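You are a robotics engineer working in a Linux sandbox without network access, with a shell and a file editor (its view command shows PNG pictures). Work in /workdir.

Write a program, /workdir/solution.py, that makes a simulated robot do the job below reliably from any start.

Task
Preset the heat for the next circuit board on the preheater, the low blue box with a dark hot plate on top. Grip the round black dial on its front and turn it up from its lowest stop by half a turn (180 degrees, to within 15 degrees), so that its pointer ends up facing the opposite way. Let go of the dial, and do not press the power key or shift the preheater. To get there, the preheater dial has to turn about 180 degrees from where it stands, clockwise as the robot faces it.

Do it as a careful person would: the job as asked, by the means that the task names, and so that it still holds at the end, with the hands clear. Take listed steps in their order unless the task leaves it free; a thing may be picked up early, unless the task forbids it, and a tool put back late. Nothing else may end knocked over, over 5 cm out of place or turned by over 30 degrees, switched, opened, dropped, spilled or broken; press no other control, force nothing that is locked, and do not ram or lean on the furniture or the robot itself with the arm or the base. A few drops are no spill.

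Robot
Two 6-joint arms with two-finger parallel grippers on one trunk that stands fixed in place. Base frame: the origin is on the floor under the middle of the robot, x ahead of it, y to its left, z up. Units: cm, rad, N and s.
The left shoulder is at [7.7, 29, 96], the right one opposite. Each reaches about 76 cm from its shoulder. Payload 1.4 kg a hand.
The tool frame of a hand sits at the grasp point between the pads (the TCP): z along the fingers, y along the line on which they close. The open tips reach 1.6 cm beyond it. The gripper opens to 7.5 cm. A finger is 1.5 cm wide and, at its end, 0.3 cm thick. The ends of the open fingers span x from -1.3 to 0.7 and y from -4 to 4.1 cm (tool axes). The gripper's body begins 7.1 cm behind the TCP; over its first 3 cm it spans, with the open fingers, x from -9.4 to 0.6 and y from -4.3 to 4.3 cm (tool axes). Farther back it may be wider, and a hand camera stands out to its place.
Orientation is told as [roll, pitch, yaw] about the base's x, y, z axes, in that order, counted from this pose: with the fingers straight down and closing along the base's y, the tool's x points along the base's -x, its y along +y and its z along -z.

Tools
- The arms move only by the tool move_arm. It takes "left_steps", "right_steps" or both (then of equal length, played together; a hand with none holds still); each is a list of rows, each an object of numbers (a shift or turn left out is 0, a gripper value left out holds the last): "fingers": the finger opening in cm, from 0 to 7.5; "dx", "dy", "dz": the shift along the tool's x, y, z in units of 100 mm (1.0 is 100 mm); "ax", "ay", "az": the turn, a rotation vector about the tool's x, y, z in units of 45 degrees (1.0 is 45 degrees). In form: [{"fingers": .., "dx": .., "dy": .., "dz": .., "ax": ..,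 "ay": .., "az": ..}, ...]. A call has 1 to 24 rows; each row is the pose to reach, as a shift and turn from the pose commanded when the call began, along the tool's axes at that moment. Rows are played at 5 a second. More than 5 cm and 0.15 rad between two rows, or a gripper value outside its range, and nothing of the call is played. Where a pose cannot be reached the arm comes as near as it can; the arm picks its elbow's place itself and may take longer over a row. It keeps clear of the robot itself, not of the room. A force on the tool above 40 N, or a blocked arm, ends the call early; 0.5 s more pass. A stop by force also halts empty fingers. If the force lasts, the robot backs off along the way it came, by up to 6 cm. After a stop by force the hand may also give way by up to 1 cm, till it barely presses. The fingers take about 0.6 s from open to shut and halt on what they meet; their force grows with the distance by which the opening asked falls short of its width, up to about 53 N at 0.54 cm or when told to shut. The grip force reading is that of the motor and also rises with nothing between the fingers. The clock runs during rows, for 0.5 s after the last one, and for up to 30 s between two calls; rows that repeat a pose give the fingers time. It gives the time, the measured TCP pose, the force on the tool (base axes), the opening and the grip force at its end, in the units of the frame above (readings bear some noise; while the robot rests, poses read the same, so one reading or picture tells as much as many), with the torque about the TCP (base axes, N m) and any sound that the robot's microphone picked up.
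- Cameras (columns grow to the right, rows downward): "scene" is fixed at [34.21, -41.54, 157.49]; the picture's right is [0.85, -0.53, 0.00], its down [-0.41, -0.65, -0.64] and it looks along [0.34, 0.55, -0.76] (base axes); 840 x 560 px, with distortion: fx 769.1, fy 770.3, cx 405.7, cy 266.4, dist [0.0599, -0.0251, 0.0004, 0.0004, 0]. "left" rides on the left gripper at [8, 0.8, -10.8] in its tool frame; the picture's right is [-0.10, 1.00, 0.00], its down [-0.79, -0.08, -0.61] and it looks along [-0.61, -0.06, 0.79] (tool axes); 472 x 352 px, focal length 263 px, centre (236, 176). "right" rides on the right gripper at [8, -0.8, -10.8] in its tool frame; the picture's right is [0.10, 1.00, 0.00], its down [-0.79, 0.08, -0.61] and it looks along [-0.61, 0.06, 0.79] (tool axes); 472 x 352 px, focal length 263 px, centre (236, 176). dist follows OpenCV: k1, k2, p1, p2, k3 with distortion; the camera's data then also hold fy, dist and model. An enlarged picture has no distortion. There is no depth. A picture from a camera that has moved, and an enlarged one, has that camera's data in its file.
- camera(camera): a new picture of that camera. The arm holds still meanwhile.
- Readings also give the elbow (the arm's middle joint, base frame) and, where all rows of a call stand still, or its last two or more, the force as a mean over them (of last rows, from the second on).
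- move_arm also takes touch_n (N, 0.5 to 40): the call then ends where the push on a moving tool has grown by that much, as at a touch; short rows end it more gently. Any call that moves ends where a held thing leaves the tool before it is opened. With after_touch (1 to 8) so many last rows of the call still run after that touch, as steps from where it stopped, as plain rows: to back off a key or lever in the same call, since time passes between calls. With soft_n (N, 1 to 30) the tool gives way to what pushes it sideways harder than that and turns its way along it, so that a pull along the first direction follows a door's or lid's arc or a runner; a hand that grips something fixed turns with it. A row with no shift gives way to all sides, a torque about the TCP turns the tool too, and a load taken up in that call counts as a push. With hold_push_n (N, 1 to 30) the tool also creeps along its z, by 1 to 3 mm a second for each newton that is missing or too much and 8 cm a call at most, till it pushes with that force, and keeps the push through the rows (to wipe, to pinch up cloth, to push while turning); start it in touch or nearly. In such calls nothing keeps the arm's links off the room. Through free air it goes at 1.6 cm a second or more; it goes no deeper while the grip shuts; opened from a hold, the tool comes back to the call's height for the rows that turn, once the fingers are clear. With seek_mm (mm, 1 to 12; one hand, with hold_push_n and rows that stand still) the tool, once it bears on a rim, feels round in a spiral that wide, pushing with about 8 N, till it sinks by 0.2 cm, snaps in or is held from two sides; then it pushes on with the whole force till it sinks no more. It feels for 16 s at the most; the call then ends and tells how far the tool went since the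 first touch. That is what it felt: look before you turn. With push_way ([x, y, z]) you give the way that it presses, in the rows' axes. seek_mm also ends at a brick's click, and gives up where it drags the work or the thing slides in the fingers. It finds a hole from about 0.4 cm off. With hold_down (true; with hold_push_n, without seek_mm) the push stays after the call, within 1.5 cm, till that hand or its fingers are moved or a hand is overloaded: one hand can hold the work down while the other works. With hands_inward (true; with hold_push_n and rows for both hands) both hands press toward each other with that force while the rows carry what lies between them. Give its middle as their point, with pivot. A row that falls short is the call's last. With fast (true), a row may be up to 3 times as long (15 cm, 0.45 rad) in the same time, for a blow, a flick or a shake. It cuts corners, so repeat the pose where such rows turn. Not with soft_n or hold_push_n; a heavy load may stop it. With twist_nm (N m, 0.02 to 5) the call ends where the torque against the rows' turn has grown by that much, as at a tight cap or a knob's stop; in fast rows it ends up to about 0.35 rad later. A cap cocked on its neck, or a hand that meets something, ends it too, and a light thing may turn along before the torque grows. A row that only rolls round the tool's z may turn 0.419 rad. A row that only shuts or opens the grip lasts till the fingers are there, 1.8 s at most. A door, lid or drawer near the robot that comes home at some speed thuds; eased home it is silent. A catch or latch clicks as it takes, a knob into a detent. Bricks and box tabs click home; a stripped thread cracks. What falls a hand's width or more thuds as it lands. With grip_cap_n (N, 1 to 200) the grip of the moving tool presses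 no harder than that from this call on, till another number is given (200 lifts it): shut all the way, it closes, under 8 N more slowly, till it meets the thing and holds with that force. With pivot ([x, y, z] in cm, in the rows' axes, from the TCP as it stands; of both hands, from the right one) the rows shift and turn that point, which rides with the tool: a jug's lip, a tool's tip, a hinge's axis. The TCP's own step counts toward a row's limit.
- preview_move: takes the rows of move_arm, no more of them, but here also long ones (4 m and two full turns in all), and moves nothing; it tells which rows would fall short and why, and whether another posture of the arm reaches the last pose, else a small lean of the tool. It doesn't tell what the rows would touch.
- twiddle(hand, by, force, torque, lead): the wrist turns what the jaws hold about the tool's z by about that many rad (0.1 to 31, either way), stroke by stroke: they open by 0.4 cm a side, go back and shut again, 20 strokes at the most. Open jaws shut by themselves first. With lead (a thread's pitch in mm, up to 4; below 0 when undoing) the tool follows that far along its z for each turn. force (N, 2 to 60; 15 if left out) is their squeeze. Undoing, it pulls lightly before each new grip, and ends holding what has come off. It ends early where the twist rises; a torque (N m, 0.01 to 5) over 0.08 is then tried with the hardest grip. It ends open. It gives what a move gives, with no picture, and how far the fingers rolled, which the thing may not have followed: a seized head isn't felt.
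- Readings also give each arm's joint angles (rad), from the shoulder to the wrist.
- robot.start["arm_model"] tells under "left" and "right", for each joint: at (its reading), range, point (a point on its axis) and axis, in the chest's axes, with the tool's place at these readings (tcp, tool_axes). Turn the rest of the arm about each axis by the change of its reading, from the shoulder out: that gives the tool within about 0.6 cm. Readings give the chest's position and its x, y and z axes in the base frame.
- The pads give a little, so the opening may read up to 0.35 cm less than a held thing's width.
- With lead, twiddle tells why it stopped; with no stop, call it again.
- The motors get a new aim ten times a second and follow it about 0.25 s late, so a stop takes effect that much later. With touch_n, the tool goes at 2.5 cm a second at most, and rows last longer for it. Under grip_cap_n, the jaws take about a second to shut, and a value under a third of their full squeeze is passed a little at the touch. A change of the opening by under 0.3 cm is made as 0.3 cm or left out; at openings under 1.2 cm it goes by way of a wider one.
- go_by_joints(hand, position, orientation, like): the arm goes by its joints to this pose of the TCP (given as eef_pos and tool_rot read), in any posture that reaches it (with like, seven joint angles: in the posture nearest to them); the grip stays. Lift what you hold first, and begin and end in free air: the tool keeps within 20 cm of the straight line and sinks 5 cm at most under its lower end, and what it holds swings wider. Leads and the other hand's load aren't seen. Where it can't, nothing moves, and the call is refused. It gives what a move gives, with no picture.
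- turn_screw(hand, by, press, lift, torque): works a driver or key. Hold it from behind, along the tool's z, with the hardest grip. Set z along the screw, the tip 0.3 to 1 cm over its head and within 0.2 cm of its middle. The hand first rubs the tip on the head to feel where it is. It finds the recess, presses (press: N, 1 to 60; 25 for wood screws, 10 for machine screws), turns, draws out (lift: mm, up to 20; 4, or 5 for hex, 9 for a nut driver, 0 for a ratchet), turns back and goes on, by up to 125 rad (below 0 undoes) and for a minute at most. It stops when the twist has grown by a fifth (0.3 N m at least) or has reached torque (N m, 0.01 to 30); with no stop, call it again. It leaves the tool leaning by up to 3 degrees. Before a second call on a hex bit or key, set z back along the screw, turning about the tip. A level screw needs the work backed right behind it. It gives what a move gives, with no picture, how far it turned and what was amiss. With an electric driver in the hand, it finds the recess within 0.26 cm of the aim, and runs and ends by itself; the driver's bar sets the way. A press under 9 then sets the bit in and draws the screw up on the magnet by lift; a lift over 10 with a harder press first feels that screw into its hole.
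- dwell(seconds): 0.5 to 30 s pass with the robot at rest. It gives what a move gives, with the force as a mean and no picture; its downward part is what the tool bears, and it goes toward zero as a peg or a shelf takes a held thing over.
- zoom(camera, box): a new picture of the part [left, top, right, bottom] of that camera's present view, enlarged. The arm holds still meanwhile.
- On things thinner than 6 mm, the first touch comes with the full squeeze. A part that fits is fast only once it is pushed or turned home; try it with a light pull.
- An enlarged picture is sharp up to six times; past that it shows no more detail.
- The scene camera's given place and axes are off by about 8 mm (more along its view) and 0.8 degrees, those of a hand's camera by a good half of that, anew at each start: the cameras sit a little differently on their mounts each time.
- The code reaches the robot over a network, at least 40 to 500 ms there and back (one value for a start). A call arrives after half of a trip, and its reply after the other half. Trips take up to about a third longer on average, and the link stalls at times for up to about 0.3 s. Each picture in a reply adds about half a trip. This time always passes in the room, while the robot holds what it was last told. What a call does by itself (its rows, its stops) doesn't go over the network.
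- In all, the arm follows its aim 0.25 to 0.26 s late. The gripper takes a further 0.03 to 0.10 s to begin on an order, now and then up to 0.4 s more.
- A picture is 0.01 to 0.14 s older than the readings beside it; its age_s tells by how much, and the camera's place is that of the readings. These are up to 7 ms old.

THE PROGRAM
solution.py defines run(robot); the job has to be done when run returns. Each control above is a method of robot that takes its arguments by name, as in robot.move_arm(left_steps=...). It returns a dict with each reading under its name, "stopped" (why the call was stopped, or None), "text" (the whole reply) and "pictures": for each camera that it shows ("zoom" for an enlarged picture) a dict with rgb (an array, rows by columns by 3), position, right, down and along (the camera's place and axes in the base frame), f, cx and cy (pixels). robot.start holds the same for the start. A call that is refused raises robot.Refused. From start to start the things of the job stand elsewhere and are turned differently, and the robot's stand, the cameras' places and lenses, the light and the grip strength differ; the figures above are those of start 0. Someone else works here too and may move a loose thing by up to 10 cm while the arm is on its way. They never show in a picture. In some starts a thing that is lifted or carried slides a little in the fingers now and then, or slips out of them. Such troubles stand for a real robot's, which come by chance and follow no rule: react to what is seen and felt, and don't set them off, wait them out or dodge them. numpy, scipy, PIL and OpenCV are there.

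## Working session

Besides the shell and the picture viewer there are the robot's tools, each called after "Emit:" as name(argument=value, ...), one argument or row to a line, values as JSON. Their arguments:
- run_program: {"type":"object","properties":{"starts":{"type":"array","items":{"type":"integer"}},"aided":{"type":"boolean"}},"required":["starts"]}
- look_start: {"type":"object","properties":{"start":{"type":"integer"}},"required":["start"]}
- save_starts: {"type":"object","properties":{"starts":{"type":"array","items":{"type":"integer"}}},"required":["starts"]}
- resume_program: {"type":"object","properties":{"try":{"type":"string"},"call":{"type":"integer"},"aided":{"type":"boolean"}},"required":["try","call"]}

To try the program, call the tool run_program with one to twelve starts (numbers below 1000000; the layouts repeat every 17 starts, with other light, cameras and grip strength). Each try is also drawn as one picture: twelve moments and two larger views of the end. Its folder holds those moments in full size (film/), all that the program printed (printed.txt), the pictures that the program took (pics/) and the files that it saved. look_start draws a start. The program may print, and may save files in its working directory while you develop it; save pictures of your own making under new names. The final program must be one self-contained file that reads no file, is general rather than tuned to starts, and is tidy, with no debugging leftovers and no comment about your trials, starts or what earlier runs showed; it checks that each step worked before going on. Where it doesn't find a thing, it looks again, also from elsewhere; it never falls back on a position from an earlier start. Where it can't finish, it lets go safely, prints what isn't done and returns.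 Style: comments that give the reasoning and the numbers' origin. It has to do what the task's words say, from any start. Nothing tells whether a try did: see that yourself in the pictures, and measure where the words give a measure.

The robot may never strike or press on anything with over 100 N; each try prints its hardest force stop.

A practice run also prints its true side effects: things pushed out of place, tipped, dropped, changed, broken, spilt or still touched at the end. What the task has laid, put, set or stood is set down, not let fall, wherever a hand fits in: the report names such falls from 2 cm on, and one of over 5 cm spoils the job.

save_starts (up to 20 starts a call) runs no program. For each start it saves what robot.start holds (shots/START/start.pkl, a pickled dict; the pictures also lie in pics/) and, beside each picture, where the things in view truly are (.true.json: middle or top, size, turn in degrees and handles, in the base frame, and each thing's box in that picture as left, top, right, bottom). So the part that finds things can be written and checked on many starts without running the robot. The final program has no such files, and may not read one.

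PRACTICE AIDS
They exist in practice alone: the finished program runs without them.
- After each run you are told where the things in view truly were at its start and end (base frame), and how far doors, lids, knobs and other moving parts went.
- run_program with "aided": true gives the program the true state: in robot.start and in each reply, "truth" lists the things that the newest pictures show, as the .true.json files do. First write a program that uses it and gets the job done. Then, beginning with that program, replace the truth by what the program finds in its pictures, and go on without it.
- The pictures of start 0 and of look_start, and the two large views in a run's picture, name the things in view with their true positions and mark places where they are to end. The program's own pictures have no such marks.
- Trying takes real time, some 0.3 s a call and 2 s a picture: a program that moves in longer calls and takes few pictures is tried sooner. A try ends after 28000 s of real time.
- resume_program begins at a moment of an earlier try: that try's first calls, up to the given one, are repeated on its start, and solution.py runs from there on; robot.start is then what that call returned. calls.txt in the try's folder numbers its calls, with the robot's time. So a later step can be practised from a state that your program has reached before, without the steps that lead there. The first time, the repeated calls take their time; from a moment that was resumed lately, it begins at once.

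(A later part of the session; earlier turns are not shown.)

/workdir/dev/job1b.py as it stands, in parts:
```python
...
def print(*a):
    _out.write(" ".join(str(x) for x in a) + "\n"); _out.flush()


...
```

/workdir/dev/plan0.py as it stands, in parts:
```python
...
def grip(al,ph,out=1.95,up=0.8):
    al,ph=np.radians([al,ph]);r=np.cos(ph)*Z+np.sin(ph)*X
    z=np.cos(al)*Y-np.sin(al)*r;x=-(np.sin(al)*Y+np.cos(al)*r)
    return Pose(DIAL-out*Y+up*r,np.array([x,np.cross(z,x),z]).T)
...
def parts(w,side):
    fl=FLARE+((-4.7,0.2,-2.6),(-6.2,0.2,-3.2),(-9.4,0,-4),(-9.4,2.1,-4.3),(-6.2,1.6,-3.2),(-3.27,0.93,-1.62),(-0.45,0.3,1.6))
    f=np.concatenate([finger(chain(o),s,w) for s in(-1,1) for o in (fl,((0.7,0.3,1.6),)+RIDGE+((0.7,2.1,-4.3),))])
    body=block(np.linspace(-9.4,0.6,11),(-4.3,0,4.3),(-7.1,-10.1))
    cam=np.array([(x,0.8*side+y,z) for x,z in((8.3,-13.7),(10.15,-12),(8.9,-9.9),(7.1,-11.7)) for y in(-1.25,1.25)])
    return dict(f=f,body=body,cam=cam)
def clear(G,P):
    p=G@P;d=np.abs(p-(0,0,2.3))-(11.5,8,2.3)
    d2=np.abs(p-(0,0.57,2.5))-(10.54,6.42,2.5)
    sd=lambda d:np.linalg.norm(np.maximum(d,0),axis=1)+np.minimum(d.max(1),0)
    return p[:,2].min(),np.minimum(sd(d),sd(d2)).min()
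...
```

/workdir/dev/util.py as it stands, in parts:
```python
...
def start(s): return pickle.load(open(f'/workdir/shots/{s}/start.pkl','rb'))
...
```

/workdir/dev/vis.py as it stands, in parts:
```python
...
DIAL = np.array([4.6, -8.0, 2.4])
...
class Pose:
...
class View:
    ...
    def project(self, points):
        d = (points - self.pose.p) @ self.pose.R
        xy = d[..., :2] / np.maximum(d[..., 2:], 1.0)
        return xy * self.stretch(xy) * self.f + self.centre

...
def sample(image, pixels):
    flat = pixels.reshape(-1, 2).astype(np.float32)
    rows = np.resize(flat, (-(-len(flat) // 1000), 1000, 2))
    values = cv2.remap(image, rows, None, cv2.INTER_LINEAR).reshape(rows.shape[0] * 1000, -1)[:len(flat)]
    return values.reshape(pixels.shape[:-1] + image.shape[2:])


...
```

Emit:
run_program(
  starts=[1,4,5,6,7,9,10,12,14,15,16,19],
)

```text
start 1: the program ran to its end; ended at 98 s after 64 calls; force stops 0; side effects: none; picture: runs/012_start1/film.png
truly, at the start (base frame, cm): preheater dial middle [57.0, 0.3, 87.4], turned to 0.0 degrees (shut 0.0, open 240.0); board preheater middle [65.9, 4.7, 87.5], turned -91.0 degrees; pliers middle [48.2, -35.1, 85.8], turned -90.0 degrees; preheater power key middle [57.8, -4.1, 87.6], slid to -0.0 (shut 0.0, open 0.2)
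truly, at the end (base frame, cm): preheater dial middle [57.0, 0.3, 87.4], turned to 185.0 degrees (shut 0.0, open 240.0); board preheater middle [65.9, 4.7, 87.5], turned -91.0 degrees; preheater power key middle [57.8, -4.1, 87.6], slid to -0.0 (shut 0.0, open 0.2); pliers middle [48.2, -35.1, 85.8], turned -90.0 degrees; preheater cord middle [77.6, 17.9, 87.5]; glass dish middle [82.0, -15.5, 85.7], turned -90.0 degrees
truly, parts that move: preheater dial turns from 0 (shut) to 240 (open) degrees: 0 at the start, 0 to 185 on the way, 185 at the end; preheater power key slides from 0 (shut) to 2 (open) mm: -0 at the start, -0 to -0 on the way, -0 at the end

start 4: the program ran to its end; ended at 91 s after 64 calls; force stops 0; side effects: none; picture: runs/012_start4/film.png
truly, at the start (base frame, cm): preheater dial middle [48.8, 10.2, 87.4], turned to 0.0 degrees (shut 0.0, open 240.0); board preheater middle [57.5, 5.3, 87.5], turned -147.0 degrees; pliers middle [48.2, -35.1, 85.8], turned -90.0 degrees; iron cord middle [72.6, -35.4, 85.6]; flux brush middle [74.8, -45.2, 85.4], turned 2.0 degrees; lacquer brush middle [74.8, -47.2, 85.4], turned 2.0 degrees; preheater cord middle [74.8, 12.8, 88.0]; soldering iron middle [85.1, -26.5, 89.1], turned -90.0 degrees; preheater plug middle [84.0, 24.7, 90.1], turned -90.0 degrees
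truly, at the end (base frame, cm): preheater dial middle [48.8, 10.2, 87.4], turned to 179.7 degrees (shut 0.0, open 240.0); board preheater middle [57.5, 5.3, 87.5], turned -147.0 degrees; preheater power key middle [45.7, 7.1, 87.6], slid to -0.0 (shut 0.0, open 0.2); pliers middle [48.2, -35.1, 85.8], turned -90.0 degrees; preheater cord middle [74.8, 12.8, 88.0]; preheater plug middle [84.0, 24.7, 90.1], turned -90.0 degrees
truly, parts that move: preheater dial turns from 0 (shut) to 240 (open) degrees: 0 at the start, 0 to 179.7 on the way, 179.7 at the end; preheater power key slides from 0 (shut) to 2 (open) mm: -0 at the start, -0 to -0 on the way, -0 at the end

start 5: the program ran to its end; ended at 92 s after 64 calls; force stops 0; side effects: none; picture: runs/012_start5/film.png
truly, at the start (base frame, cm): preheater dial middle [48.0, 24.7, 87.4], turned to 0.0 degrees (shut 0.0, open 240.0); board preheater middle [55.3, 17.9, 87.5], turned -160.0 degrees; pliers middle [48.2, -30.1, 85.8], turned -90.0 degrees; preheater power key middle [44.1, 22.3, 87.6], slid to -0.0 (shut 0.0, open 0.2); iron cord middle [72.6, -30.4, 85.6]; flux brush middle [74.8, -40.2, 85.4], turned 2.0 degrees; lacquer brush middle [74.8, -42.2, 85.4], turned 2.0 degrees; small solder reel middle [79.5, -46.5, 86.6], turned -90.0 degrees; control board middle [71.5, -58.1, 86.9], turned -96.0 degrees; soldering iron middle [85.1, -21.5, 89.1], turned -90.0 degrees
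truly, at the end (base frame, cm): preheater dial middle [48.0, 24.7, 87.4], turned to 178.4 degrees (shut 0.0, open 240.0); board preheater middle [55.3, 17.9, 87.5], turned -160.0 degrees; preheater power key middle [44.1, 22.3, 87.6], slid to -0.0 (shut 0.0, open 0.2); pliers middle [48.2, -30.1, 85.8], turned -90.0 degrees; preheater cord middle [73.0, 19.6, 87.7]; preheater plug middle [84.0, 29.7, 90.1], turned -90.0 degrees
truly, parts that move: preheater dial turns from 0 (shut) to 240 (open) degrees: 0 at the start, 0 to 178.4 on the way, 178.4 at the end; preheater power key slides from 0 (shut) to 2 (open) mm: -0 at the start, -0 to -0 on the way, -0 at the end

start 6: the program crashed; ended at 12 s after 5 calls; force stops 0; side effects: none; picture: runs/012_start6/film.png
truly, at the start (base frame, cm): preheater dial middle [53.8, 1.4, 87.4], turned to 0.0 degrees (shut 0.0, open 240.0); board preheater middle [63.6, 3.3, 87.5], turned -107.0 degrees; preheater power key middle [53.4, -3.0, 87.6], slid to -0.0 (shut 0.0, open 0.2); pliers middle [53.2, -30.1, 85.8], turned -90.0 degrees
truly, at the end (base frame, cm): preheater dial middle [53.8, 1.4, 87.4], turned to 0.0 degrees (shut 0.0, open 240.0); board preheater middle [63.6, 3.3, 87.5], turned -107.0 degrees; pliers middle [53.2, -30.1, 85.8], turned -90.0 degrees; preheater power key middle [53.4, -3.0, 87.6], slid to -0.0 (shut 0.0, open 0.2)
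truly, parts that move: preheater dial turns from 0 (shut) to 240 (open) degrees: 0 at the start, 0 to 0 on the way, 0 at the end; preheater power key slides from 0 (shut) to 2 (open) mm: -0 at the start, -0 to -0 on the way, -0 at the end
Traceback (most recent call last):
  File "solution.py", line 496, in run
    arm, lean, low, high = plan(arms, bearing)
    ^^^^^^^^^^^^^^^^^^^^
TypeError: cannot unpack non-iterable NoneType object

start 7: the program ran to its end; ended at 113 s after 64 calls; force stops 0; side effects: none; picture: runs/012_start7/film.png
truly, at the start (base frame, cm): preheater dial middle [50.9, -5.8, 87.4], turned to 0.0 degrees (shut 0.0, open 240.0); board preheater middle [60.3, -2.5, 87.5], turned -98.0 degrees; preheater power key middle [51.2, -10.3, 87.6], slid to -0.0 (shut 0.0, open 0.2); pliers middle [48.2, -35.1, 85.8], turned -90.0 degrees
truly, at the end (base frame, cm): preheater dial middle [50.9, -5.8, 87.4], turned to 178.9 degrees (shut 0.0, open 240.0); board preheater middle [60.3, -2.5, 87.5], turned -98.0 degrees; preheater power key middle [51.2, -10.3, 87.6], slid to -0.0 (shut 0.0, open 0.2); pliers middle [48.2, -35.1, 85.8], turned -90.0 degrees; preheater cord middle [75.1, 14.2, 87.6]
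truly, parts that move: preheater dial turns from 0 (shut) to 240 (open) degrees: 0 at the start, 0 to 178.9 on the way, 178.9 at the end; preheater power key slides from 0 (shut) to 2 (open) mm: -0 at the start, -0 to -0 on the way, -0 at the end

start 9: the program ran to its end; ended at 123 s after 64 calls; force stops 0; side effects: none; picture: runs/012_start9/film.png
truly, at the start (base frame, cm): preheater dial middle [54.1, -0.5, 87.4], turned to 0.0 degrees (shut 0.0, open 240.0); board preheater middle [63.7, 2.2, 87.5], turned -102.0 degrees; preheater power key middle [54.0, -4.9, 87.6], slid to -0.0 (shut 0.0, open 0.2); pliers middle [48.2, -35.1, 85.8], turned -90.0 degrees
truly, at the end (base frame, cm): preheater dial middle [54.1, -0.5, 87.4], turned to 182.4 degrees (shut 0.0, open 240.0); board preheater middle [63.7, 2.2, 87.5], turned -102.0 degrees; preheater power key middle [54.0, -5.0, 87.6], slid to -0.0 (shut 0.0, open 0.2); pliers middle [48.2, -35.1, 85.8], turned -90.0 degrees; preheater cord middle [77.0, 15.8, 87.4]; glass dish middle [82.0, -15.5, 85.7], turned -90.0 degrees
truly, parts that move: preheater dial turns from 0 (shut) to 240 (open) degrees: 0 at the start, 0 to 182.4 on the way, 182.4 at the end; preheater power key slides from 0 (shut) to 2 (open) mm: -0 at the start, -0 to -0 on the way, -0 at the end

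start 10: the program ran to its end; ended at 93 s after 64 calls; force stops 0; side effects: none; picture: runs/012_start10/film.png
truly, at the start (base frame, cm): preheater dial middle [57.9, 4.7, 87.4], turned to 0.0 degrees (shut 0.0, open 240.0); board preheater middle [67.8, 5.9, 87.5], turned -111.0 degrees; preheater power key middle [57.2, 0.3, 87.6], slid to -0.0 (shut 0.0, open 0.2); pliers middle [53.2, -35.1, 85.8], turned -90.0 degrees
truly, at the end (base frame, cm): preheater dial middle [57.9, 4.7, 87.4], turned to 181.8 degrees (shut 0.0, open 240.0); board preheater middle [67.8, 5.9, 87.5], turned -111.0 degrees; preheater power key middle [57.2, 0.3, 87.6], slid to -0.0 (shut 0.0, open 0.2); pliers middle [53.2, -35.1, 85.8], turned -90.0 degrees; preheater cord middle [82.1, 16.5, 87.4]
truly, parts that move: preheater dial turns from 0 (shut) to 240 (open) degrees: 0 at the start, 0 to 181.8 on the way, 181.8 at the end; preheater power key slides from 0 (shut) to 2 (open) mm: -0 at the start, -0 to -0 on the way, -0 at the end

start 12: the program crashed; ended at 10 s after 5 calls; force stops 0; side effects: none; picture: runs/012_start12/film.png
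truly, at the start (base frame, cm): preheater dial middle [45.4, 17.3, 87.4], turned to 0.0 degrees (shut 0.0, open 240.0); board preheater middle [53.9, 12.0, 87.5], turned -149.0 degrees; pliers middle [48.2, -35.1, 85.8], turned -90.0 degrees; preheater power key middle [42.1, 14.3, 87.6], slid to -0.0 (shut 0.0, open 0.2); iron cord middle [72.6, -35.4, 85.6]; preheater cord middle [72.7, 15.3, 87.7]; flux brush middle [74.8, -45.2, 85.4], turned 2.0 degrees; lacquer brush middle [74.8, -47.2, 85.4], turned 2.0 degrees; soldering iron middle [85.1, -26.5, 89.1], turned -90.0 degrees; preheater plug middle [84.0, 24.7, 90.1], turned -90.0 degrees; glass dish middle [82.0, -15.5, 85.7], turned -90.0 degrees
truly, at the end (base frame, cm): preheater dial middle [45.4, 17.3, 87.4], turned to 0.0 degrees (shut 0.0, open 240.0); board preheater middle [53.9, 12.0, 87.5], turned -149.0 degrees; pliers middle [48.2, -35.1, 85.8], turned -90.0 degrees; preheater power key middle [42.1, 14.3, 87.6], slid to -0.0 (shut 0.0, open 0.2)
truly, parts that move: preheater dial turns from 0 (shut) to 240 (open) degrees: 0 at the start, 0 to 0 on the way, 0 at the end; preheater power key slides from 0 (shut) to 2 (open) mm: -0 at the start, -0 to -0 on the way, -0 at the end
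Traceback (most recent call last):
  File "solution.py", line 496, in run
    arm, lean, low, high = plan(arms, bearing)
    ^^^^^^^^^^^^^^^^^^^^
TypeError: cannot unpack non-iterable NoneType object

start 14: the program ran to its end; ended at 111 s after 64 calls; force stops 0; side effects: none; picture: runs/012_start14/film.png
truly, at the start (base frame, cm): preheater dial middle [51.7, 14.7, 87.4], turned to 0.0 degrees (shut 0.0, open 240.0); board preheater middle [60.6, 10.3, 87.5], turned -144.0 degrees; pliers middle [48.2, -35.1, 85.8], turned -90.0 degrees; preheater power key middle [48.6, 11.4, 87.6], slid to -0.0 (shut 0.0, open 0.2); iron cord middle [72.6, -35.4, 85.6]; flux brush middle [74.8, -45.2, 85.4], turned 2.0 degrees; lacquer brush middle [74.8, -47.2, 85.4], turned 2.0 degrees; preheater cord middle [76.4, 14.9, 87.4]; soldering iron middle [85.1, -26.5, 89.1], turned -90.0 degrees; preheater plug middle [84.0, 24.7, 90.1], turned -90.0 degrees
truly, at the end (base frame, cm): preheater dial middle [51.7, 14.7, 87.4], turned to 179.8 degrees (shut 0.0, open 240.0); board preheater middle [60.6, 10.3, 87.5], turned -144.0 degrees; preheater power key middle [48.6, 11.4, 87.6], slid to -0.0 (shut 0.0, open 0.2); pliers middle [48.2, -35.1, 85.8], turned -90.0 degrees; preheater cord middle [76.4, 14.9, 87.4]; preheater plug middle [84.0, 24.7, 90.1], turned -90.0 degrees
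truly, parts that move: preheater dial turns from 0 (shut) to 240 (open) degrees: 0 at the start, 0 to 179.8 on the way, 179.8 at the end; preheater power key slides from 0 (shut) to 2 (open) mm: -0 at the start, -0 to -0 on the way, -0 at the end

start 15: the program ran to its end; ended at 91 s after 64 calls; force stops 0; side effects: none; picture: runs/012_start15/film.png
truly, at the start (base frame, cm): preheater dial middle [60.2, -0.7, 87.4], turned to 0.0 degrees (shut 0.0, open 240.0); board preheater middle [65.9, 7.5, 87.5], turned -62.0 degrees; pliers middle [43.2, -35.1, 85.8], turned -90.0 degrees; iron cord middle [67.6, -35.4, 85.6]; flux brush middle [69.8, -45.2, 85.4], turned 2.0 degrees; lacquer brush middle [69.8, -47.2, 85.4], turned 2.0 degrees; preheater power key middle [63.1, -4.2, 87.6], slid to -0.0 (shut 0.0, open 0.2); preheater cord middle [73.4, 19.7, 87.5]; soldering iron middle [80.1, -26.5, 89.1], turned -90.0 degrees; preheater plug middle [79.0, 24.7, 90.1], turned -90.0 degrees; glass dish middle [77.0, -15.5, 85.7], turned -90.0 degrees; iron stand middle [81.7, -26.5, 87.6], turned -90.0 degrees
truly, at the end (base frame, cm): preheater dial middle [60.2, -0.7, 87.4], turned to 181.4 degrees (shut 0.0, open 240.0); board preheater middle [65.9, 7.5, 87.5], turned -62.0 degrees; preheater power key middle [63.1, -4.2, 87.6], slid to -0.0 (shut 0.0, open 0.2); glass dish middle [77.0, -15.5, 85.7], turned -90.0 degrees; pliers middle [43.2, -35.1, 85.8], turned -90.0 degrees; preheater cord middle [73.4, 19.7, 87.5]; soldering iron middle [80.1, -26.5, 89.1], turned -90.0 degrees; iron cord middle [67.6, -35.4, 85.6]; solder mask lid middle [85.2, -15.5, 87.7], turned -90.0 degrees; solder mask pot middle [85.2, -15.5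, 86.3], turned -90.0 degrees; iron stand middle [81.7, -26.5, 87.6], turned -90.0 degrees; preheater plug middle [79.0, 24.7, 90.1], turned -90.0 degrees; curing start key middle [90.0, -17.0, 86.6], slid to -0.0 (shut 0.0, open 0.2)
truly, parts that move: preheater dial turns from 0 (shut) to 240 (open) degrees: 0 at the start, 0 to 181.4 on the way, 181.4 at the end; preheater power key slides from 0 (shut) to 2 (open) mm: -0 at the start, -0 to -0 on the way, -0 at the end; curing start key slides from 0 (shut) to 2 (open) mm: -0 at the start, -0 to -0 on the way, -0 at the end; curing box lid turns from 0 (shut) to 105 (open) degrees: -0 at the start, -0 to -0 on the way, -0 at the end

start 16: the program ran to its end; ended at 92 s after 64 calls; force stops 0; side effects: none; picture: runs/012_start16/film.png
truly, at the start (base frame, cm): preheater dial middle [52.5, 2.3, 87.4], turned to 0.0 degrees (shut 0.0, open 240.0); board preheater middle [62.0, 5.2, 87.5], turned -100.0 degrees; preheater power key middle [52.6, -2.2, 87.6], slid to -0.0 (shut 0.0, open 0.2); pliers middle [48.2, -30.1, 85.8], turned -90.0 degrees
truly, at the end (base frame, cm): preheater dial middle [52.5, 2.3, 87.4], turned to 179.9 degrees (shut 0.0, open 240.0); board preheater middle [62.0, 5.2, 87.5], turned -100.0 degrees; preheater power key middle [52.6, -2.2, 87.6], slid to -0.0 (shut 0.0, open 0.2); pliers middle [48.2, -30.1, 85.8], turned -90.0 degrees; preheater cord middle [76.1, 20.2, 87.5]
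truly, parts that move: preheater dial turns from 0 (shut) to 240 (open) degrees: 0 at the start, 0 to 179.9 on the way, 179.9 at the end; preheater power key slides from 0 (shut) to 2 (open) mm: -0 at the start, -0 to -0 on the way, -0 at the end

start 19: the program ran to its end; ended at 194 s after 120 calls; force stops 0; side effects: none; picture: runs/012_start19/film.png
truly, at the start (base frame, cm): preheater dial middle [72.9, -4.9, 87.4], turned to 0.0 degrees (shut 0.0, open 240.0); board preheater middle [82.8, -6.4, 87.5], turned -126.0 degrees
truly, at the end (base frame, cm): preheater dial middle [72.9, -4.8, 87.4], turned to 174.1 degrees (shut 0.0, open 240.0); board preheater middle [82.8, -6.4, 87.5], turned -126.0 degrees; preheater power key middle [71.0, -8.9, 87.6], slid to -0.0 (shut 0.0, open 0.2); preheater cord middle [102.5, 4.1, 87.9]
truly, parts that move: preheater dial turns from 0 (shut) to 240 (open) degrees: 0 at the start, 0 to 174.1 on the way, 174.1 at the end; preheater power key slides from 0 (shut) to 2 (open) mm: -0 at the start, -0 to -0 on the way, -0 at the end
```

```bash
cd /workdir; ls runs/012_start6/pics runs/012_start12/pics; python -c "
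import cv2,numpy as np,glob
rows=[]
for s in (6,12):
    a=cv2.imread(f'shots/{s}/pics/000_scene.png');b=cv2.imread(sorted(glob.glob(f'runs/012_start{s}/pics/*scene.png'))[-1])
    rows.append(np.hstack([cv2.resize(a,(840,560)),cv2.resize(b,(840,560))]))
cv2.imwrite('/tmp/o.png',np.vstack(rows))"; head -1 runs/01[0-2]*/debug.txt | grep -v '^$' | paste - - | cut -c1-150
```

```text
runs/012_start12/pics:
000_left.json
000_left.png
000_right.json
000_right.png
000_scene.json
000_scene.png
006_scene.json
006_scene.png

runs/012_start6/pics:
000_left.json
000_left.png
000_right.json
000_right.png
000_scene.json
000_scene.png
007_scene.json
007_scene.png
==> runs/012_start1/debug.txt <==	scene 0.92 0.97 [58.92  0.34 86.34 -0.   -0.   -1.59] left 41 -25 25
==> runs/012_start10/debug.txt <==	scene 0.89 0.91 [59.32  4.94 88.04 -0.   -0.   -1.91] left 41 -25 25
==> runs/012_start12/debug.txt <==	==> runs/012_start14/debug.txt <==
scene 0.80 0.94 [50.92 15.84 86.88 -0.   -0.   -2.52] left 41 -25 25	==> runs/012_start15/debug.txt <==
scene 0.87 0.91 [59.19 -1.02 85.98  0.    0.   -1.1 ] right 41 -25 25	==> runs/012_start16/debug.txt <==
scene 0.94 0.93 [52.35  2.37 86.89 -0.   -0.   -1.73] left 41 -25 25	==> runs/012_start19/debug.txt <==
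scene 0.87 0.92 [73.16 -4.15 87.46 -0.   -0.   -2.19] right 41 35 60	==> runs/012_start4/debug.txt <==
scene 0.57 0.75 [49.84  9.95 87.37 -0.   -0.   -2.55] left 41 -25 25	==> runs/012_start5/debug.txt <==
scene 0.85 0.88 [48.   23.92 87.11 -0.   -0.   -2.81] left 41 -25 25	==> runs/012_start6/debug.txt <==
==> runs/012_start7/debug.txt <==	scene 0.94 0.94 [51.89 -6.63 84.67 -0.   -0.   -1.7 ] right 41 -25 25
==> runs/012_start9/debug.txt <==	scene 0.78 0.95 [53.14 -0.68 88.   -0.   -0.   -1.79] left 41 -25 25
```

View /tmp/o.png

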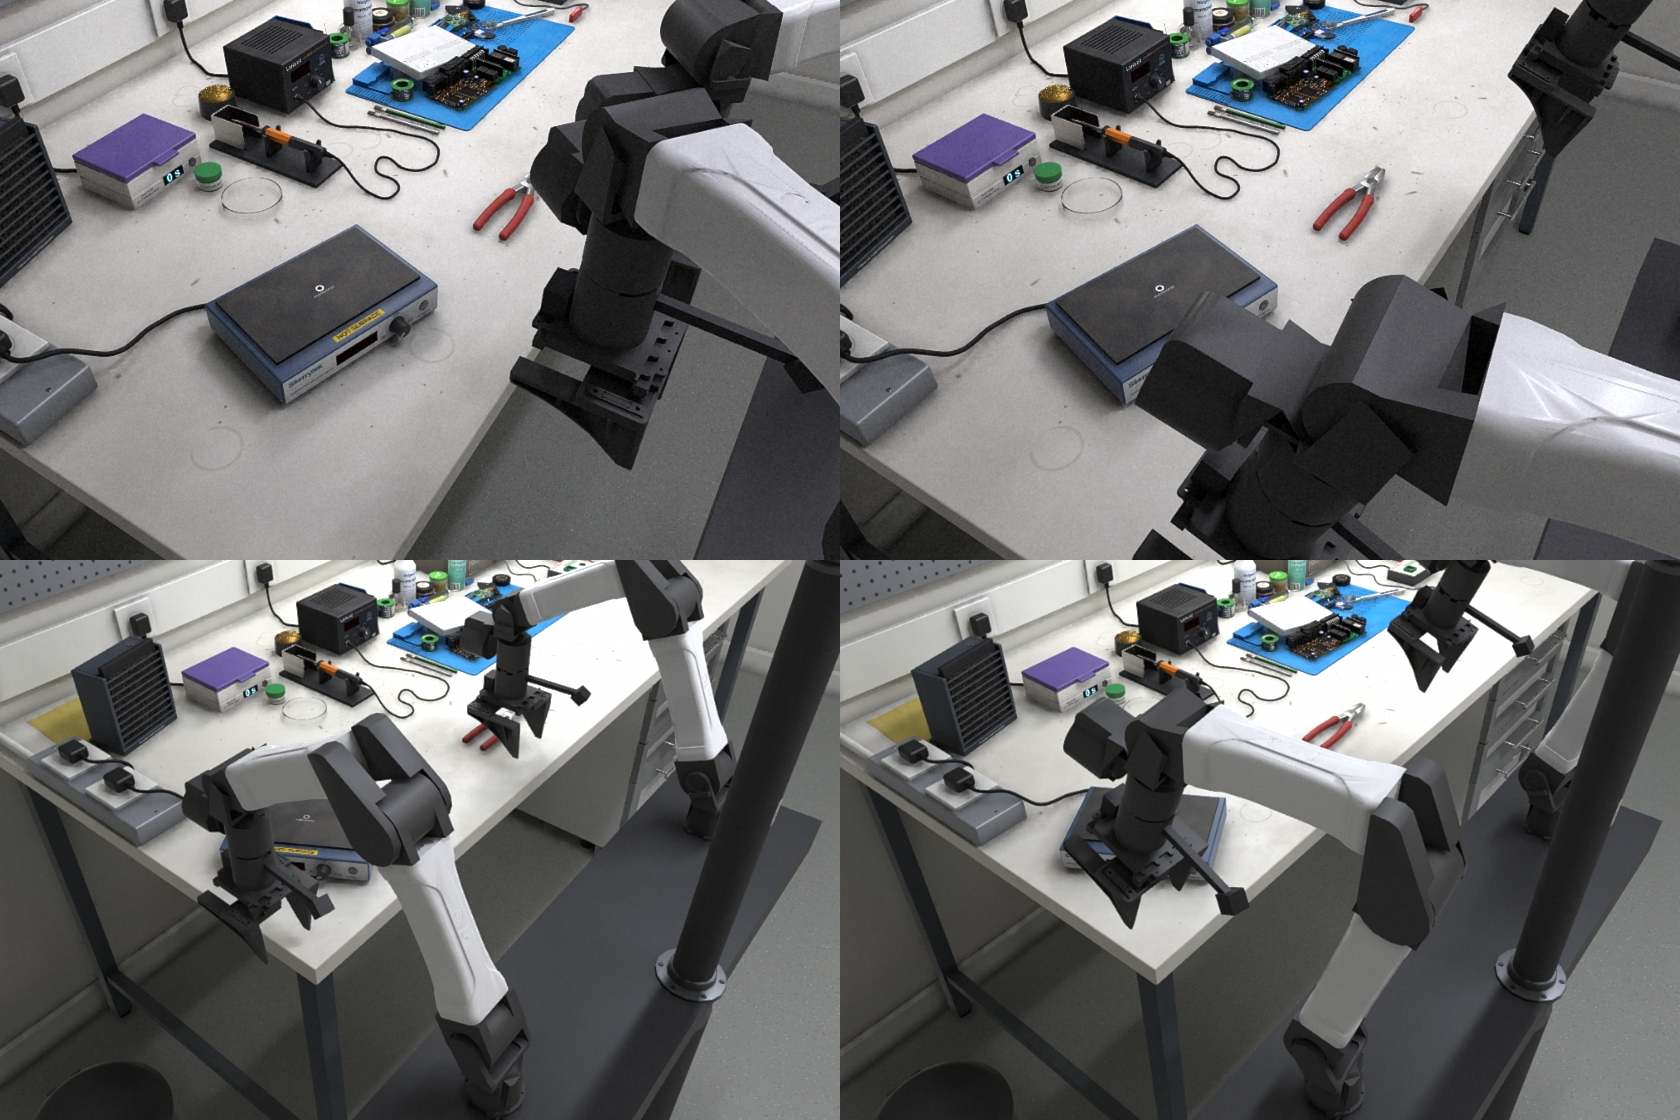

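```bash
cd /workdir/dev; cat > an5.py <<'EOF'
import pickle,glob,numpy as np
np.set_printoptions(precision=1,suppress=True,linewidth=220)
for f in ['../runs/012_start19/log.pkl','../runs/012_start5/log.pkl']:
    L=pickle.load(open(f,'rb'))['moves'];h=L[-1]['hand'];print(f)
    for m in [m for m in L if m['hand']==h][:24]:
        P=m['path'];d=P[-1]-P[0];dl=P[-1]-P[-2]
        print('H' if m['holding'] else ' ','move',(1000*d).round(),'lead',(1000*(m['aims'][-1]-m['q'])).round(),'err',(1000*(m['q']-P[-1])).round(),'tcp',(10*m['J'][:3]@(m['q']-P[-1])).round())
EOF
python an5.py
```

```text
../runs/012_start19/log.pkl
  move [  87. -165.   97. -179.  244.   56.] lead [  2. -11.  11. -10.   7.   4.] err [ 2. -4. -1.  1. -1.  3.] tcp [-1.  1.  1.]
  move [-937. -259.  202.  -37. -293. -899.] lead [ -3.   9. -15.   9.  -4.  -0.] err [-1.  6.  5. -0. -2. -7.] tcp [-0. -0. -3.]
  move [  731.  1022.  -693. -1010.   617.  1419.] lead [  2.  14. -10.  10.   4.   5.] err [ 2.  1. -3. -1.  2.  2.] tcp [-0.  1.  1.]
  move [ -63.   86.   57. -141.  -41.   25.] lead [ -5.  10.  12. -11.  -4.   6.] err [ 1.  5. -6.  2. -2.  1.] tcp [ 0.  1. -1.]
  move [-57.  92. -32. -72. -47. -27.] lead [ -5.  13.  -9. -10.  -9.  -3.] err [ 1.  2. -1.  0.  3. -4.] tcp [-0.  0. -1.]
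  move [ -57.   47.  147. -360.  -90.   76.] lead [ -4.   6.  21. -21.  -4.  10.] err [ -1.   9. -11.  11.  -4.  -3.] tcp [ 0.  0. -4.]
  move [  11.   16. -169.  274.   33.  -68.] lead [ 3. 14. -6. 13.  8.  2.] err [ -0.   1.   5. -14.  -4.  -7.] tcp [0. 1. 0.]
  move [  18.   91. -299.  347.   51.  -58.] lead [ 4. 10.  4.  2.  9. -4.] err [-1.  5. -7.  9. -3. -2.] tcp [-0. -0. -2.]
  move [ -34.   91. -169.   73.  -19.   -8.] lead [ -3.  17. -16.  14.  -5.   2.] err [-1. -2. 12. -3.  1. -7.] tcp [-1. -2. -3.]
H move [ -31. -165.  563. -657.  -94.  146.] lead [ -8. -23.  10.  10.   3.   7.] err [  3.   8.  -3. -17.  -7.   2.] tcp [ 0.  4. -0.]
  move [ 38. -68.  90.  -8.  49.  13.] lead [ -0. -21.   5.  -3.   3.   3.] err [ 4.  6.  1. -3.  5.  6.] tcp [-1.  2. -4.]
  move [  19.  113. -488.  636.   73. -138.] lead [  3.  18. -15.  11.   5.  -4.] err [ 0. -6.  2.  1.  3. -1.] tcp [-0. -0.  3.]
  move [ -29.   96. -148.   38.  -17.  -28.] lead [ -1.  22. -25.  15.  -2.  -7.] err [-3. -7. 12. -3. -1.  2.] tcp [-0. -2.  0.]
H move [ -24. -155.  545. -643.  -91.  159.] lead [ -2. -14.   1.  -7.   0.  15.] err [-2.  3. -4.  2. -4. -6.] tcp [ 1. -1. -1.]
  move [ 41. -61.  97. -26.  38.  17.] lead [  5. -18.   2.  -6.   8.   2.] err [-1.  7. -6.  0. -0.  6.] tcp [ 1. -0. -2.]
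  move [  20.  117. -478.  617.   80. -150.] lead [  4.  16. -13.   6.   5.  -5.] err [ 0. -0. -6.  6.  3. -0.] tcp [ 0. -0.  2.]
  move [ -33.   97. -166.   63.  -31.  -19.] lead [-5. 17. -9.  3. -8. -4.] err [  1.  -1. -10.  10.   4.  -2.] tcp [ 0. -0.  4.]
H move [ -25. -165.  569. -662.  -98.  162.] lead [ -1. -11.  -8.   1.  -2.  17.] err [-3. -4.  8. -6. -4. -8.] tcp [-0. -2. -0.]
  move [ 42. -57.  83. -19.  40.  23.] lead [  4. -17.   4.  -7.   6.  10.] err [-1.  3. -3.  2. -1. -2.] tcp [ 0. -0. -1.]
  move [  18.  126. -487.  616.   82. -142.] lead [  5.  18. -15.  10.   5.  -2.] err [-1. -2. -3.  3.  0. -3.] tcp [ 1. -1.  2.]
  move [ -32.  100. -166.   57.  -33.  -24.] lead [ -5.  30. -43.  29. -10.  -2.] err [  1. -15.  25. -16.   3.  -3.] tcp [-1.  0.  2.]
H move [ -22. -157.  553. -653.  -83.  168.] lead [ -3.   3. -14. -19. -11.  24.] err [ -1.  -5.  -7.  28.   2. -15.] tcp [-1. -2.  0.]
  move [ 39. -56.  96. -37.  36.  20.] lead [  4.  -8. -10.  -2.  10.   8.] err [ -0.   5. -11.  11.  -6.   1.] tcp [ 1.  1. -1.]
  move [  21.  125. -478.  603.   94. -146.] lead [  4.  31. -39.  19.   7.  -6.] err [ 0. -6.  7. -1.  2.  1.] tcp [-0. -0.  1.]
../runs/012_start5/log.pkl
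  move [ -73. -201.  110. -210. -182.  -51.] lead [ -8. -10.   8.  -9. -10.  -6.] err [ 4. -5.  2.  0.  4. -1.] tcp [-0. -1.  1.]
  move [ 385. -100.   46.   17.  122.  372.] lead [ 6. -7.  4.  8. 10.  4.] err [-5. -8.  6.  1. -7.  3.] tcp [-2. -0. -0.]
  move [ -269.   691.  -452.   198.  -798. -1565.] lead [ -0.  16. -19.  17.  -6.  -8.] err [-3. -1.  9. -8.  3.  1.] tcp [-1.  1. -2.]
  move [  70.  -49.  243. -330.   -3.  146.] lead [  4. -11.   7. -10.  -5.   3.] err [ 1. -4. -4.  7.  1.  4.] tcp [-0. -1.  3.]
  move [  81.   26.  114. -220.    1.  102.] lead [ 2.  8. 11. -5.  0. -3.] err [ 3.  7. -6. -3. -5. 10.] tcp [ 2. -2. -1.]
  move [ 101. -253.  541. -802.  105.   97.] lead [  5. -13.   9. -12.   4.   3.] err [ 0. -2. -0.  4.  4.  4.] tcp [-1.  0.  0.]
  move [ -34.  256. -495.  684.  -86.  -25.] lead [ -4.  16. -10.   8. -10. -13.] err [ 1. -1. -1.  0.  5.  6.] tcp [0. 1. 0.]
  move [ -26.  382. -545.  599.  -69.   -9.] lead [ -3.  18. -10.  10. -13.  -6.] err [-0. -3. -1. -2.  5. -5.] tcp [1. 1. 1.]
  move [ 52.   2.  35. -95. -18.  96.] lead [  6.   7.  12. -13. -14.   9.] err [-2.  8. -4.  3.  2. -6.] tcp [-0.  1. -3.]
H move [   77.  -627.   994. -1235.   207.   -15.] lead [  6. -22.   6.   2.  -2. -23.] err [ -0.   7.   4. -13.   1.  16.] tcp [-0.  0. -3.]
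  move [-78. -33. -11.  97. -55. -83.] lead [ -3. -11. -13.  17. -15. -14.] err [  1.  -4.   3. -10.   2.   8.] tcp [ 1. -0.  2.]
  move [  -50.   646. -1010.  1235.  -140.     7.] lead [ -5.  10.  -3.   0. -15.   1.] err [  2.   5.  -8.  15.   1. -14.] tcp [-1. -1.  0.]
  move [  47.   -8.   28. -106.   -7.  108.] lead [  4. -16.   9.  -9. -13.   7.] err [ 0.  1.  0.  6. -0. -5.] tcp [-1. -0.  0.]
H move [   66.  -609.   981. -1217.   188.   -32.] lead [ -0. -17.   5.  -3.  -3. -20.] err [ 5.  2.  4. -3.  2. 11.] tcp [-1. -2. -2.]
  move [-78. -28. -12.  93. -46. -85.] lead [ -5. -15.   0.  -4. -16.  -3.] err [  1.  -0. -11.  15.   3.  -6.] tcp [1. 0. 2.]
  move [ -44.  638. -992. 1206. -140.   22.] lead [ -3.  11.  -3.  -0. -13.  -3.] err [-1.  4. -8. 11. -2. -6.] tcp [-0.  0.  1.]
  move [ 50.  -2.  25. -99.  -5.  96.] lead [  3. -19.  11. -13. -13.   9.] err [ 1.  4. -2.  6. -2. -4.] tcp [-1. -1. -1.]
H move [   66.  -614.   993. -1231.   190.   -23.] lead [  1. -20.   9.  -9.   5. -17.] err [ 3.  4.  0. -2. -7. 11.] tcp [-1. -2. -1.]
  move [-76. -27. -10.  91. -40. -81.] lead [ -4. -10. -12.  13. -14. -10.] err [ 0. -6.  1. -6. -0.  4.] tcp [1. 0. 3.]
  move [  -41.   642. -1008.  1231.  -129.    18.] lead [ -4.  13. -14.  15. -12.  -9.] err [ 1.  0.  3. -4. -3. -0.] tcp [ 0. -1. -1.]
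  move [ 47.  -2.  21. -91.  -6.  92.] lead [  1. -11.  -2.   0. -10.  -2.] err [ 3. -5. 10. -5. -5.  7.] tcp [-1. -2.  0.]
H move [  30. -397.  601. -696.  106.    3.] lead [  2. -10.  -2.   3.  14. -13.] err [  3.  -6.   9.  -9. -17.   4.] tcp [-1. -4.  2.]
  move [-66.  -7. -22.  96. -11. -91.] lead [ -4. -15.  -7.   8. -14.  -7.] err [-0. -2. -6.  5. -1. -2.] tcp [1. 0. 2.]
  move [-204.   13. -448.  718.  -29. -296.] lead [ -4.   6.  -2.  -4. -20.  -2.] err [  0.   8. -11.  17.   5.  -7.] tcp [-1.  0. -1.]
```

```bash
cd /workdir/dev; cat > an6.py <<'EOF'
import glob,re,numpy as np,sys
np.set_printoptions(precision=2,suppress=True,linewidth=220)
D={}
for f in sorted(glob.glob('../runs/01[01]*/printed.txt')+glob.glob('../runs/012*/debug.txt')):
    for l in open(f):
        m=re.match(r'(\w+) t .* share ([\d.]+) dial \[(.*?)\] off \[(.*?)\] \[(.*?)\] miss \[(.*?)\]',l)
        if m: D.setdefault(m[1],[]).append([float(m[2])]+[float(x) for x in (m[4]+' '+m[5]+' '+m[6]).split()])
        if 'searched' in l or 'plan' in l or 'mount' in l: print(f.split('/')[2],l.strip()[:140])
for k,v in D.items():
    v=np.array(v);print(k,len(v));print(' mean',v.mean(0));print(' sd  ',v.std(0));print(' min ',v.min(0));print(' max ',v.max(0))
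EOF
python an6.py
```

```text
010_start33 mount [-0.4  -0.04 -0.05] {'finger -1': (39, 40), 'finger 1': (38, 40), 'tip -1': (4, 4), 'tip 1': (4, 4)}
010_start33 plan 41 -25 25 True
011_start0 mount [ 0.01 -0.21 -0.54] {'finger -1': (34, 40), 'finger 1': (40, 40), 'tip -1': (4, 4), 'tip 1': (4, 4)}
011_start0 plan 41 -25 25 True
011_start11 mount [ 0.31  0.41 -0.35] {'finger -1': (39, 40), 'finger 1': (40, 40), 'tip -1': (4, 4), 'tip 1': (4, 4)}
011_start11 plan 41 10 60 True
011_start13 mount [-0.3   0.29 -0.02] {'finger -1': (38, 40), 'finger 1': (34, 40), 'tip -1': (4, 4), 'tip 1': (4, 4)}
011_start13 searched 0.8293136265972471
011_start13 plan 41 -25 25 True
011_start2 mount [ 0.19 -0.27 -0.22] {'finger -1': (35, 40), 'finger 1': (27, 40), 'tip -1': (4, 4), 'tip 1': (0, 4)}
011_start2 mount [ 0.16 -0.34 -0.24] {'finger -1': (39, 40), 'finger 1': (40, 40), 'tip -1': (4, 4), 'tip 1': (4, 4)}
011_start2 plan 41 40 60 True
011_start3 mount [-0.3   0.02 -0.08] {'finger -1': (35, 40), 'finger 1': (39, 40), 'tip -1': (4, 4), 'tip 1': (4, 4)}
011_start3 plan 38 -50 -5 True
011_start8 mount [ 0.17  0.36 -0.48] {'finger -1': (36, 40), 'finger 1': (40, 40), 'tip -1': (4, 4), 'tip 1': (4, 4)}
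011_start8 plan 41 -15 35 True
012_start1 mount [-0.18 -0.18 -0.11] {'finger -1': (39, 40), 'finger 1': (39, 40), 'tip -1': (4, 4), 'tip 1': (4, 4)}
012_start1 plan 41 -25 25 True
012_start10 mount [ 0.77  0.39 -0.66] {'finger -1': (36, 40), 'finger 1': (39, 40), 'tip -1': (4, 4), 'tip 1': (4, 4)}
012_start10 plan 41 -25 25 True
012_start14 mount [0.2  0.15 0.33] {'finger -1': (35, 40), 'finger 1': (39, 40), 'tip -1': (4, 4), 'tip 1': (4, 4)}
012_start14 plan 41 -25 25 True
012_start15 mount [ 0.2   0.04 -0.41] {'finger -1': (37, 40), 'finger 1': (39, 40), 'tip -1': (4, 4), 'tip 1': (4, 4)}
012_start15 plan 41 -25 25 True
012_start16 mount [ 0.07 -0.01  0.07] {'finger -1': (40, 40), 'finger 1': (34, 40), 'tip -1': (4, 4), 'tip 1': (4, 4)}
012_start16 plan 41 -25 25 True
012_start19 mount [-0.56 -0.27  0.15] {'finger -1': (36, 40), 'finger 1': (28, 40), 'tip -1': (4, 4), 'tip 1': (0, 4)}
012_start19 mount [-0.5  -0.36  0.14] {'finger -1': (38, 40), 'finger 1': (40, 40), 'tip -1': (4, 4), 'tip 1': (4, 4)}
012_start19 plan 41 40 60 True
012_start4 mount [-0.27 -0.08  0.14] {'finger -1': (36, 40), 'finger 1': (40, 40), 'tip -1': (4, 4), 'tip 1': (4, 4)}
012_start4 plan 41 -25 25 True
012_start5 mount [-0.59 -0.08  0.38] {'finger -1': (37, 40), 'finger 1': (35, 40), 'tip -1': (4, 4), 'tip 1': (4, 4)}
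012_start5 plan 41 -25 25 True
012_start7 mount [ 0.32  0.36 -0.48] {'finger -1': (39, 40), 'finger 1': (34, 40), 'tip -1': (4, 4), 'tip 1': (4, 4)}
012_start7 searched 0.8590010758581847
012_start7 plan 41 -25 25 True
012_start9 mount [ 0.09  0.34 -0.52] {'finger -1': (35, 40), 'finger 1': (39, 40), 'tip -1': (4, 4), 'tip 1': (4, 4)}
012_start9 plan 41 -25 25 True
approach 51
 mean [ 0.95  0.19 -0.12 -0.32 -0.08 -0.2   0.19  0.03 -0.01 -0.12]
 sd   [0.04 0.57 0.68 0.73 1.19 1.27 0.84 0.11 0.12 0.18]
 min  [ 0.86 -0.79 -2.38 -3.19 -5.42 -4.95 -2.85 -0.26 -0.39 -0.52]
 max  [0.99 2.5  2.01 1.67 2.35 4.8  2.15 0.38 0.27 0.39]
dry 51
 mean [ 0.96  0.03  0.07 -0.03  0.01 -0.09 -0.06  0.    0.01 -0.04]
 sd   [0.04 0.22 0.2  0.28 0.48 0.37 0.49 0.09 0.08 0.21]
 min  [ 0.82 -0.47 -0.52 -0.68 -1.17 -0.72 -1.46 -0.18 -0.23 -0.49]
 max  [1.   0.5  0.48 0.59 0.84 1.1  1.12 0.18 0.16 0.48]
in 80
 mean [ 0.94 -0.1  -0.08  0.04  0.   -0.14  0.17  0.02 -0.01 -0.  ]
 sd   [0.05 0.14 0.17 0.21 0.32 0.31 0.27 0.12 0.08 0.2 ]
 min  [ 0.8  -0.45 -0.48 -0.56 -0.75 -1.5  -0.44 -0.41 -0.2  -0.59]
 max  [1.   0.33 0.23 0.43 0.66 0.68 0.82 0.38 0.22 0.34]
held 80
 mean [ 0.92  0.01 -0.04  0.   -0.23 -0.42  0.11 -0.01  0.08 -0.  ]
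 sd   [0.08 0.1  0.18 0.17 0.47 0.41 0.29 0.15 0.1  0.17]
 min  [ 0.68 -0.25 -0.44 -0.59 -1.42 -1.21 -0.46 -0.33 -0.16 -0.59]
 max  [1.   0.2  0.22 0.45 0.79 0.36 0.79 0.22 0.38 0.45]
turned 80
 mean [ 0.94 -0.02 -0.04  0.01  0.05 -0.42 -0.05  0.03 -0.07 -0.04]
 sd   [0.04 0.1  0.16 0.16 0.38 0.4  0.31 0.11 0.15 0.15]
 min  [ 0.83 -0.36 -0.43 -0.54 -1.02 -1.59 -0.6  -0.12 -0.36 -0.55]
 max  [1.   0.19 0.2  0.46 0.96 0.7  0.92 0.29 0.43 0.36]
out 80
 mean [ 0.98 -0.01  0.   -0.1   0.01 -0.07 -0.02 -0.01  0.02 -0.08]
 sd   [0.02 0.15 0.11 0.21 0.35 0.3  0.26 0.1  0.09 0.19]
 min  [ 0.93 -0.5  -0.3  -0.83 -0.91 -0.76 -0.97 -0.29 -0.21 -0.62]
 max  [1.   0.47 0.28 0.35 0.85 0.65 0.56 0.23 0.22 0.37]
back 63
 mean [ 0.95  0.06  0.1   0.03  0.05 -0.01 -0.13 -0.02  0.05  0.07]
 sd   [0.04 0.15 0.17 0.21 0.36 0.31 0.28 0.1  0.08 0.21]
 min  [ 0.84 -0.24 -0.19 -0.43 -0.67 -0.71 -1.17 -0.18 -0.23 -0.42]
 max  [1.   0.4  0.42 0.6  1.2  0.72 0.52 0.41 0.21 0.61]
```

```bash
cd /workdir/dev; cat > t_ptr0.py <<'EOF'
import pickle,glob,cv2,numpy as np
from vis import *
ims=[]
for f in sorted(glob.glob('../runs/012*/log.pkl')):
    for pic,p,R in pickle.load(open(f,'rb'))['zooms']:
        v=View(pic);B=Pose(p,R);g=np.linspace(-1.4,1.4,200)
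        P=DIAL-1.63*Y+g[None,:,None]*X-g[:,None,None]*Z
        im=np.clip(sample(v.rgb,v.project(B@P))*1.5,0,255).astype(np.uint8)[...,::-1].copy()
        cv2.circle(im,(100,100),int(0.863/1.4*100),(0,255,0),1);cv2.circle(im,(100,100),1,(0,0,255),-1)
        cv2.putText(im,f.split('/')[2][9:],(3,15),0,0.5,(0,255,255),1);ims.append(im)
while len(ims)%8: ims.append(ims[0]*0)
cv2.imwrite('/tmp/o.png',np.vstack([np.hstack(ims[i:i+8]) for i in range(0,len(ims),8)]))
EOF
python t_ptr0.py
```

```text
(no output)
```

View /tmp/o.png

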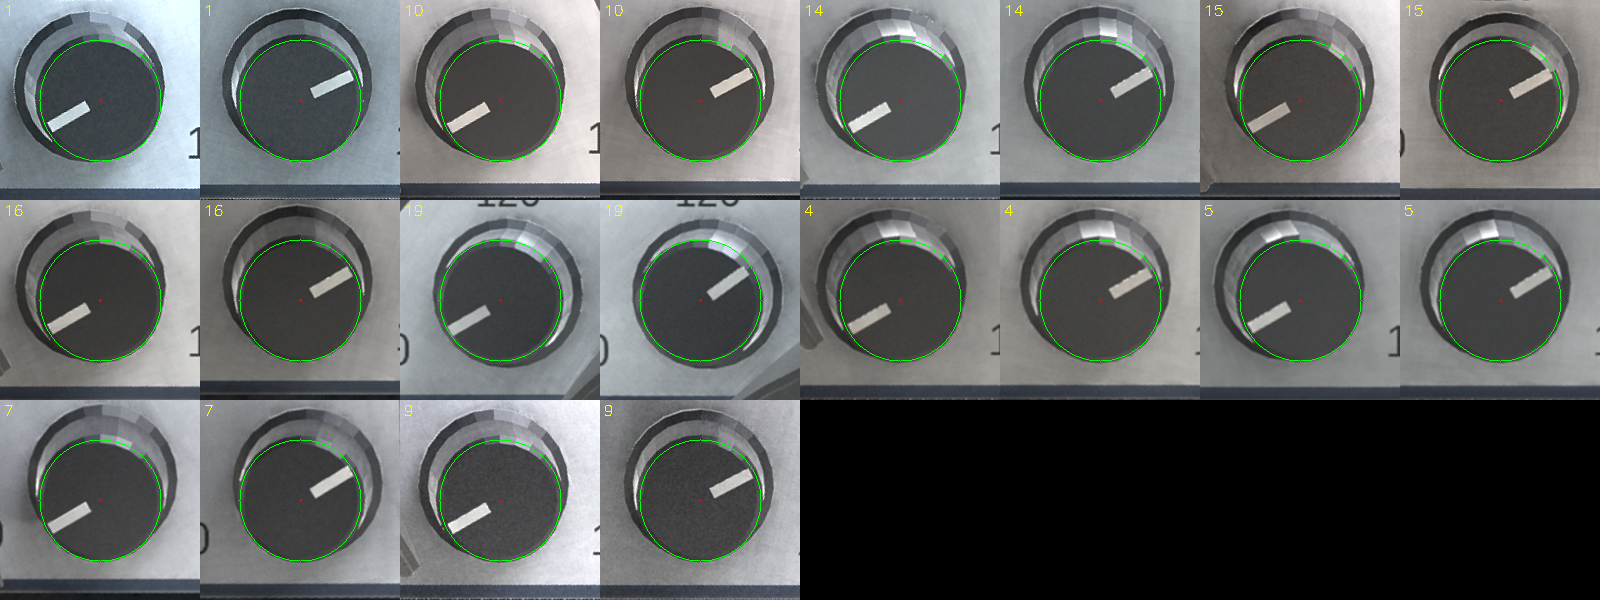

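```bash
cd /workdir/dev; python - <<'EOF'
from util import *
import glob,collections
C=collections.Counter()
for p in glob.glob('../shots/*'):
    st=pickle.load(open(p+'/start.pkl','rb'))
    for k,c in st['pictures'].items():
        C[(k,c['rgb'].shape,c.get('model'),round(c['f']/20)*20, tuple(np.round(c.get('dist',[0]*5),1)))]+=1
    C[('w',round(st['left_gripper_width'],1),round(st['right_gripper_width'],1))]+=1
for k in sorted(C,key=str): print(k,C[k])
from plan0 import *
for al in (35,38,41,44,47,50):
    for side in (1,-1):
        P=parts(3.2,side);ok=[]
        for ph in range(-70,71,5):
            c={k:clear(grip(al,ph,1.95,0.85),p) for k,p in P.items()}
            if c['f'][0]>0.35 and c['f'][1]>0.33 and min(c['body'])>0.7 and c['cam'][0]>0.7: ok.append(ph)
        print(al,side,ok[0],ok[-1])
EOF
```

```text
('left', (352, 472, 3), None, 260, (np.int64(0), np.int64(0), np.int64(0), np.int64(0), np.int64(0))) 37
('right', (352, 472, 3), None, 260, (np.int64(0), np.int64(0), np.int64(0), np.int64(0), np.int64(0))) 37
('scene', (560, 840, 3), 'radial', 420, (np.float64(0.1), np.float64(-0.0), np.float64(0.0), np.float64(0.0), np.float64(0.0))) 1
('scene', (560, 840, 3), 'radial', 560, (np.float64(0.1), np.float64(-0.0), np.float64(0.0), np.float64(0.0), np.float64(0.0))) 1
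('scene', (560, 840, 3), 'radial', 700, (np.float64(0.1), np.float64(-0.0), np.float64(0.0), np.float64(0.0), np.float64(0.0))) 1
('scene', (560, 840, 3), 'radial', 740, (np.float64(0.1), np.float64(-0.0), np.float64(0.0), np.float64(0.0), np.float64(0.0))) 2
('scene', (560, 840, 3), 'radial', 760, (np.float64(0.1), np.float64(-0.0), np.float64(0.0), np.float64(0.0), np.float64(0.0))) 32
('w', 7.5, 7.5) 37
35 1 -30 60
35 -1 -55 30
38 1 -50 60
38 -1 -50 50
41 1 -50 60
41 -1 -50 60
44 1 -45 45
44 -1 -45 45
47 1 -40 40
47 -1 -40 40
50 1 -30 30
50 -1 -30 30
```

Emit:
save_starts(
  starts=[100,101,102,103,104,105,106,107,108,109,110,111,112,113,114,115,116,117,118,119],
)

```text
shots/100: start.pkl, pics/000_scene.true.json, pics/000_right.true.json, pics/000_left.true.json
shots/101: start.pkl, pics/000_scene.true.json, pics/000_right.true.json, pics/000_left.true.json
shots/102: start.pkl, pics/000_scene.true.json, pics/000_right.true.json, pics/000_left.true.json
shots/103: start.pkl, pics/000_scene.true.json, pics/000_right.true.json, pics/000_left.true.json
shots/104: start.pkl, pics/000_scene.true.json, pics/000_right.true.json, pics/000_left.true.json
shots/105: start.pkl, pics/000_scene.true.json, pics/000_right.true.json, pics/000_left.true.json
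shots/106: start.pkl, pics/000_scene.true.json, pics/000_right.true.json, pics/000_left.true.json
shots/107: start.pkl, pics/000_scene.true.json, pics/000_right.true.json, pics/000_left.true.json
shots/108: start.pkl, pics/000_scene.true.json, pics/000_right.true.json, pics/000_left.true.json
shots/109: start.pkl, pics/000_scene.true.json, pics/000_right.true.json, pics/000_left.true.json
shots/110: start.pkl, pics/000_scene.true.json, pics/000_right.true.json, pics/000_left.true.json
shots/111: start.pkl, pics/000_scene.true.json, pics/000_right.true.json, pics/000_left.true.json
shots/112: start.pkl, pics/000_scene.true.json, pics/000_right.true.json, pics/000_left.true.json
shots/113: start.pkl, pics/000_scene.true.json, pics/000_right.true.json, pics/000_left.true.json
shots/114: start.pkl, pics/000_scene.true.json, pics/000_right.true.json, pics/000_left.true.json
shots/115: start.pkl, pics/000_scene.true.json, pics/000_right.true.json, pics/000_left.true.json
shots/116: start.pkl, pics/000_scene.true.json, pics/000_right.true.json, pics/000_left.true.json
shots/117: start.pkl, pics/000_scene.true.json, pics/000_right.true.json, pics/000_left.true.json
shots/118: start.pkl, pics/000_scene.true.json, pics/000_right.true.json, pics/000_left.true.json
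shots/119: start.pkl, pics/000_scene.true.json, pics/000_right.true.json, pics/000_left.true.json
```

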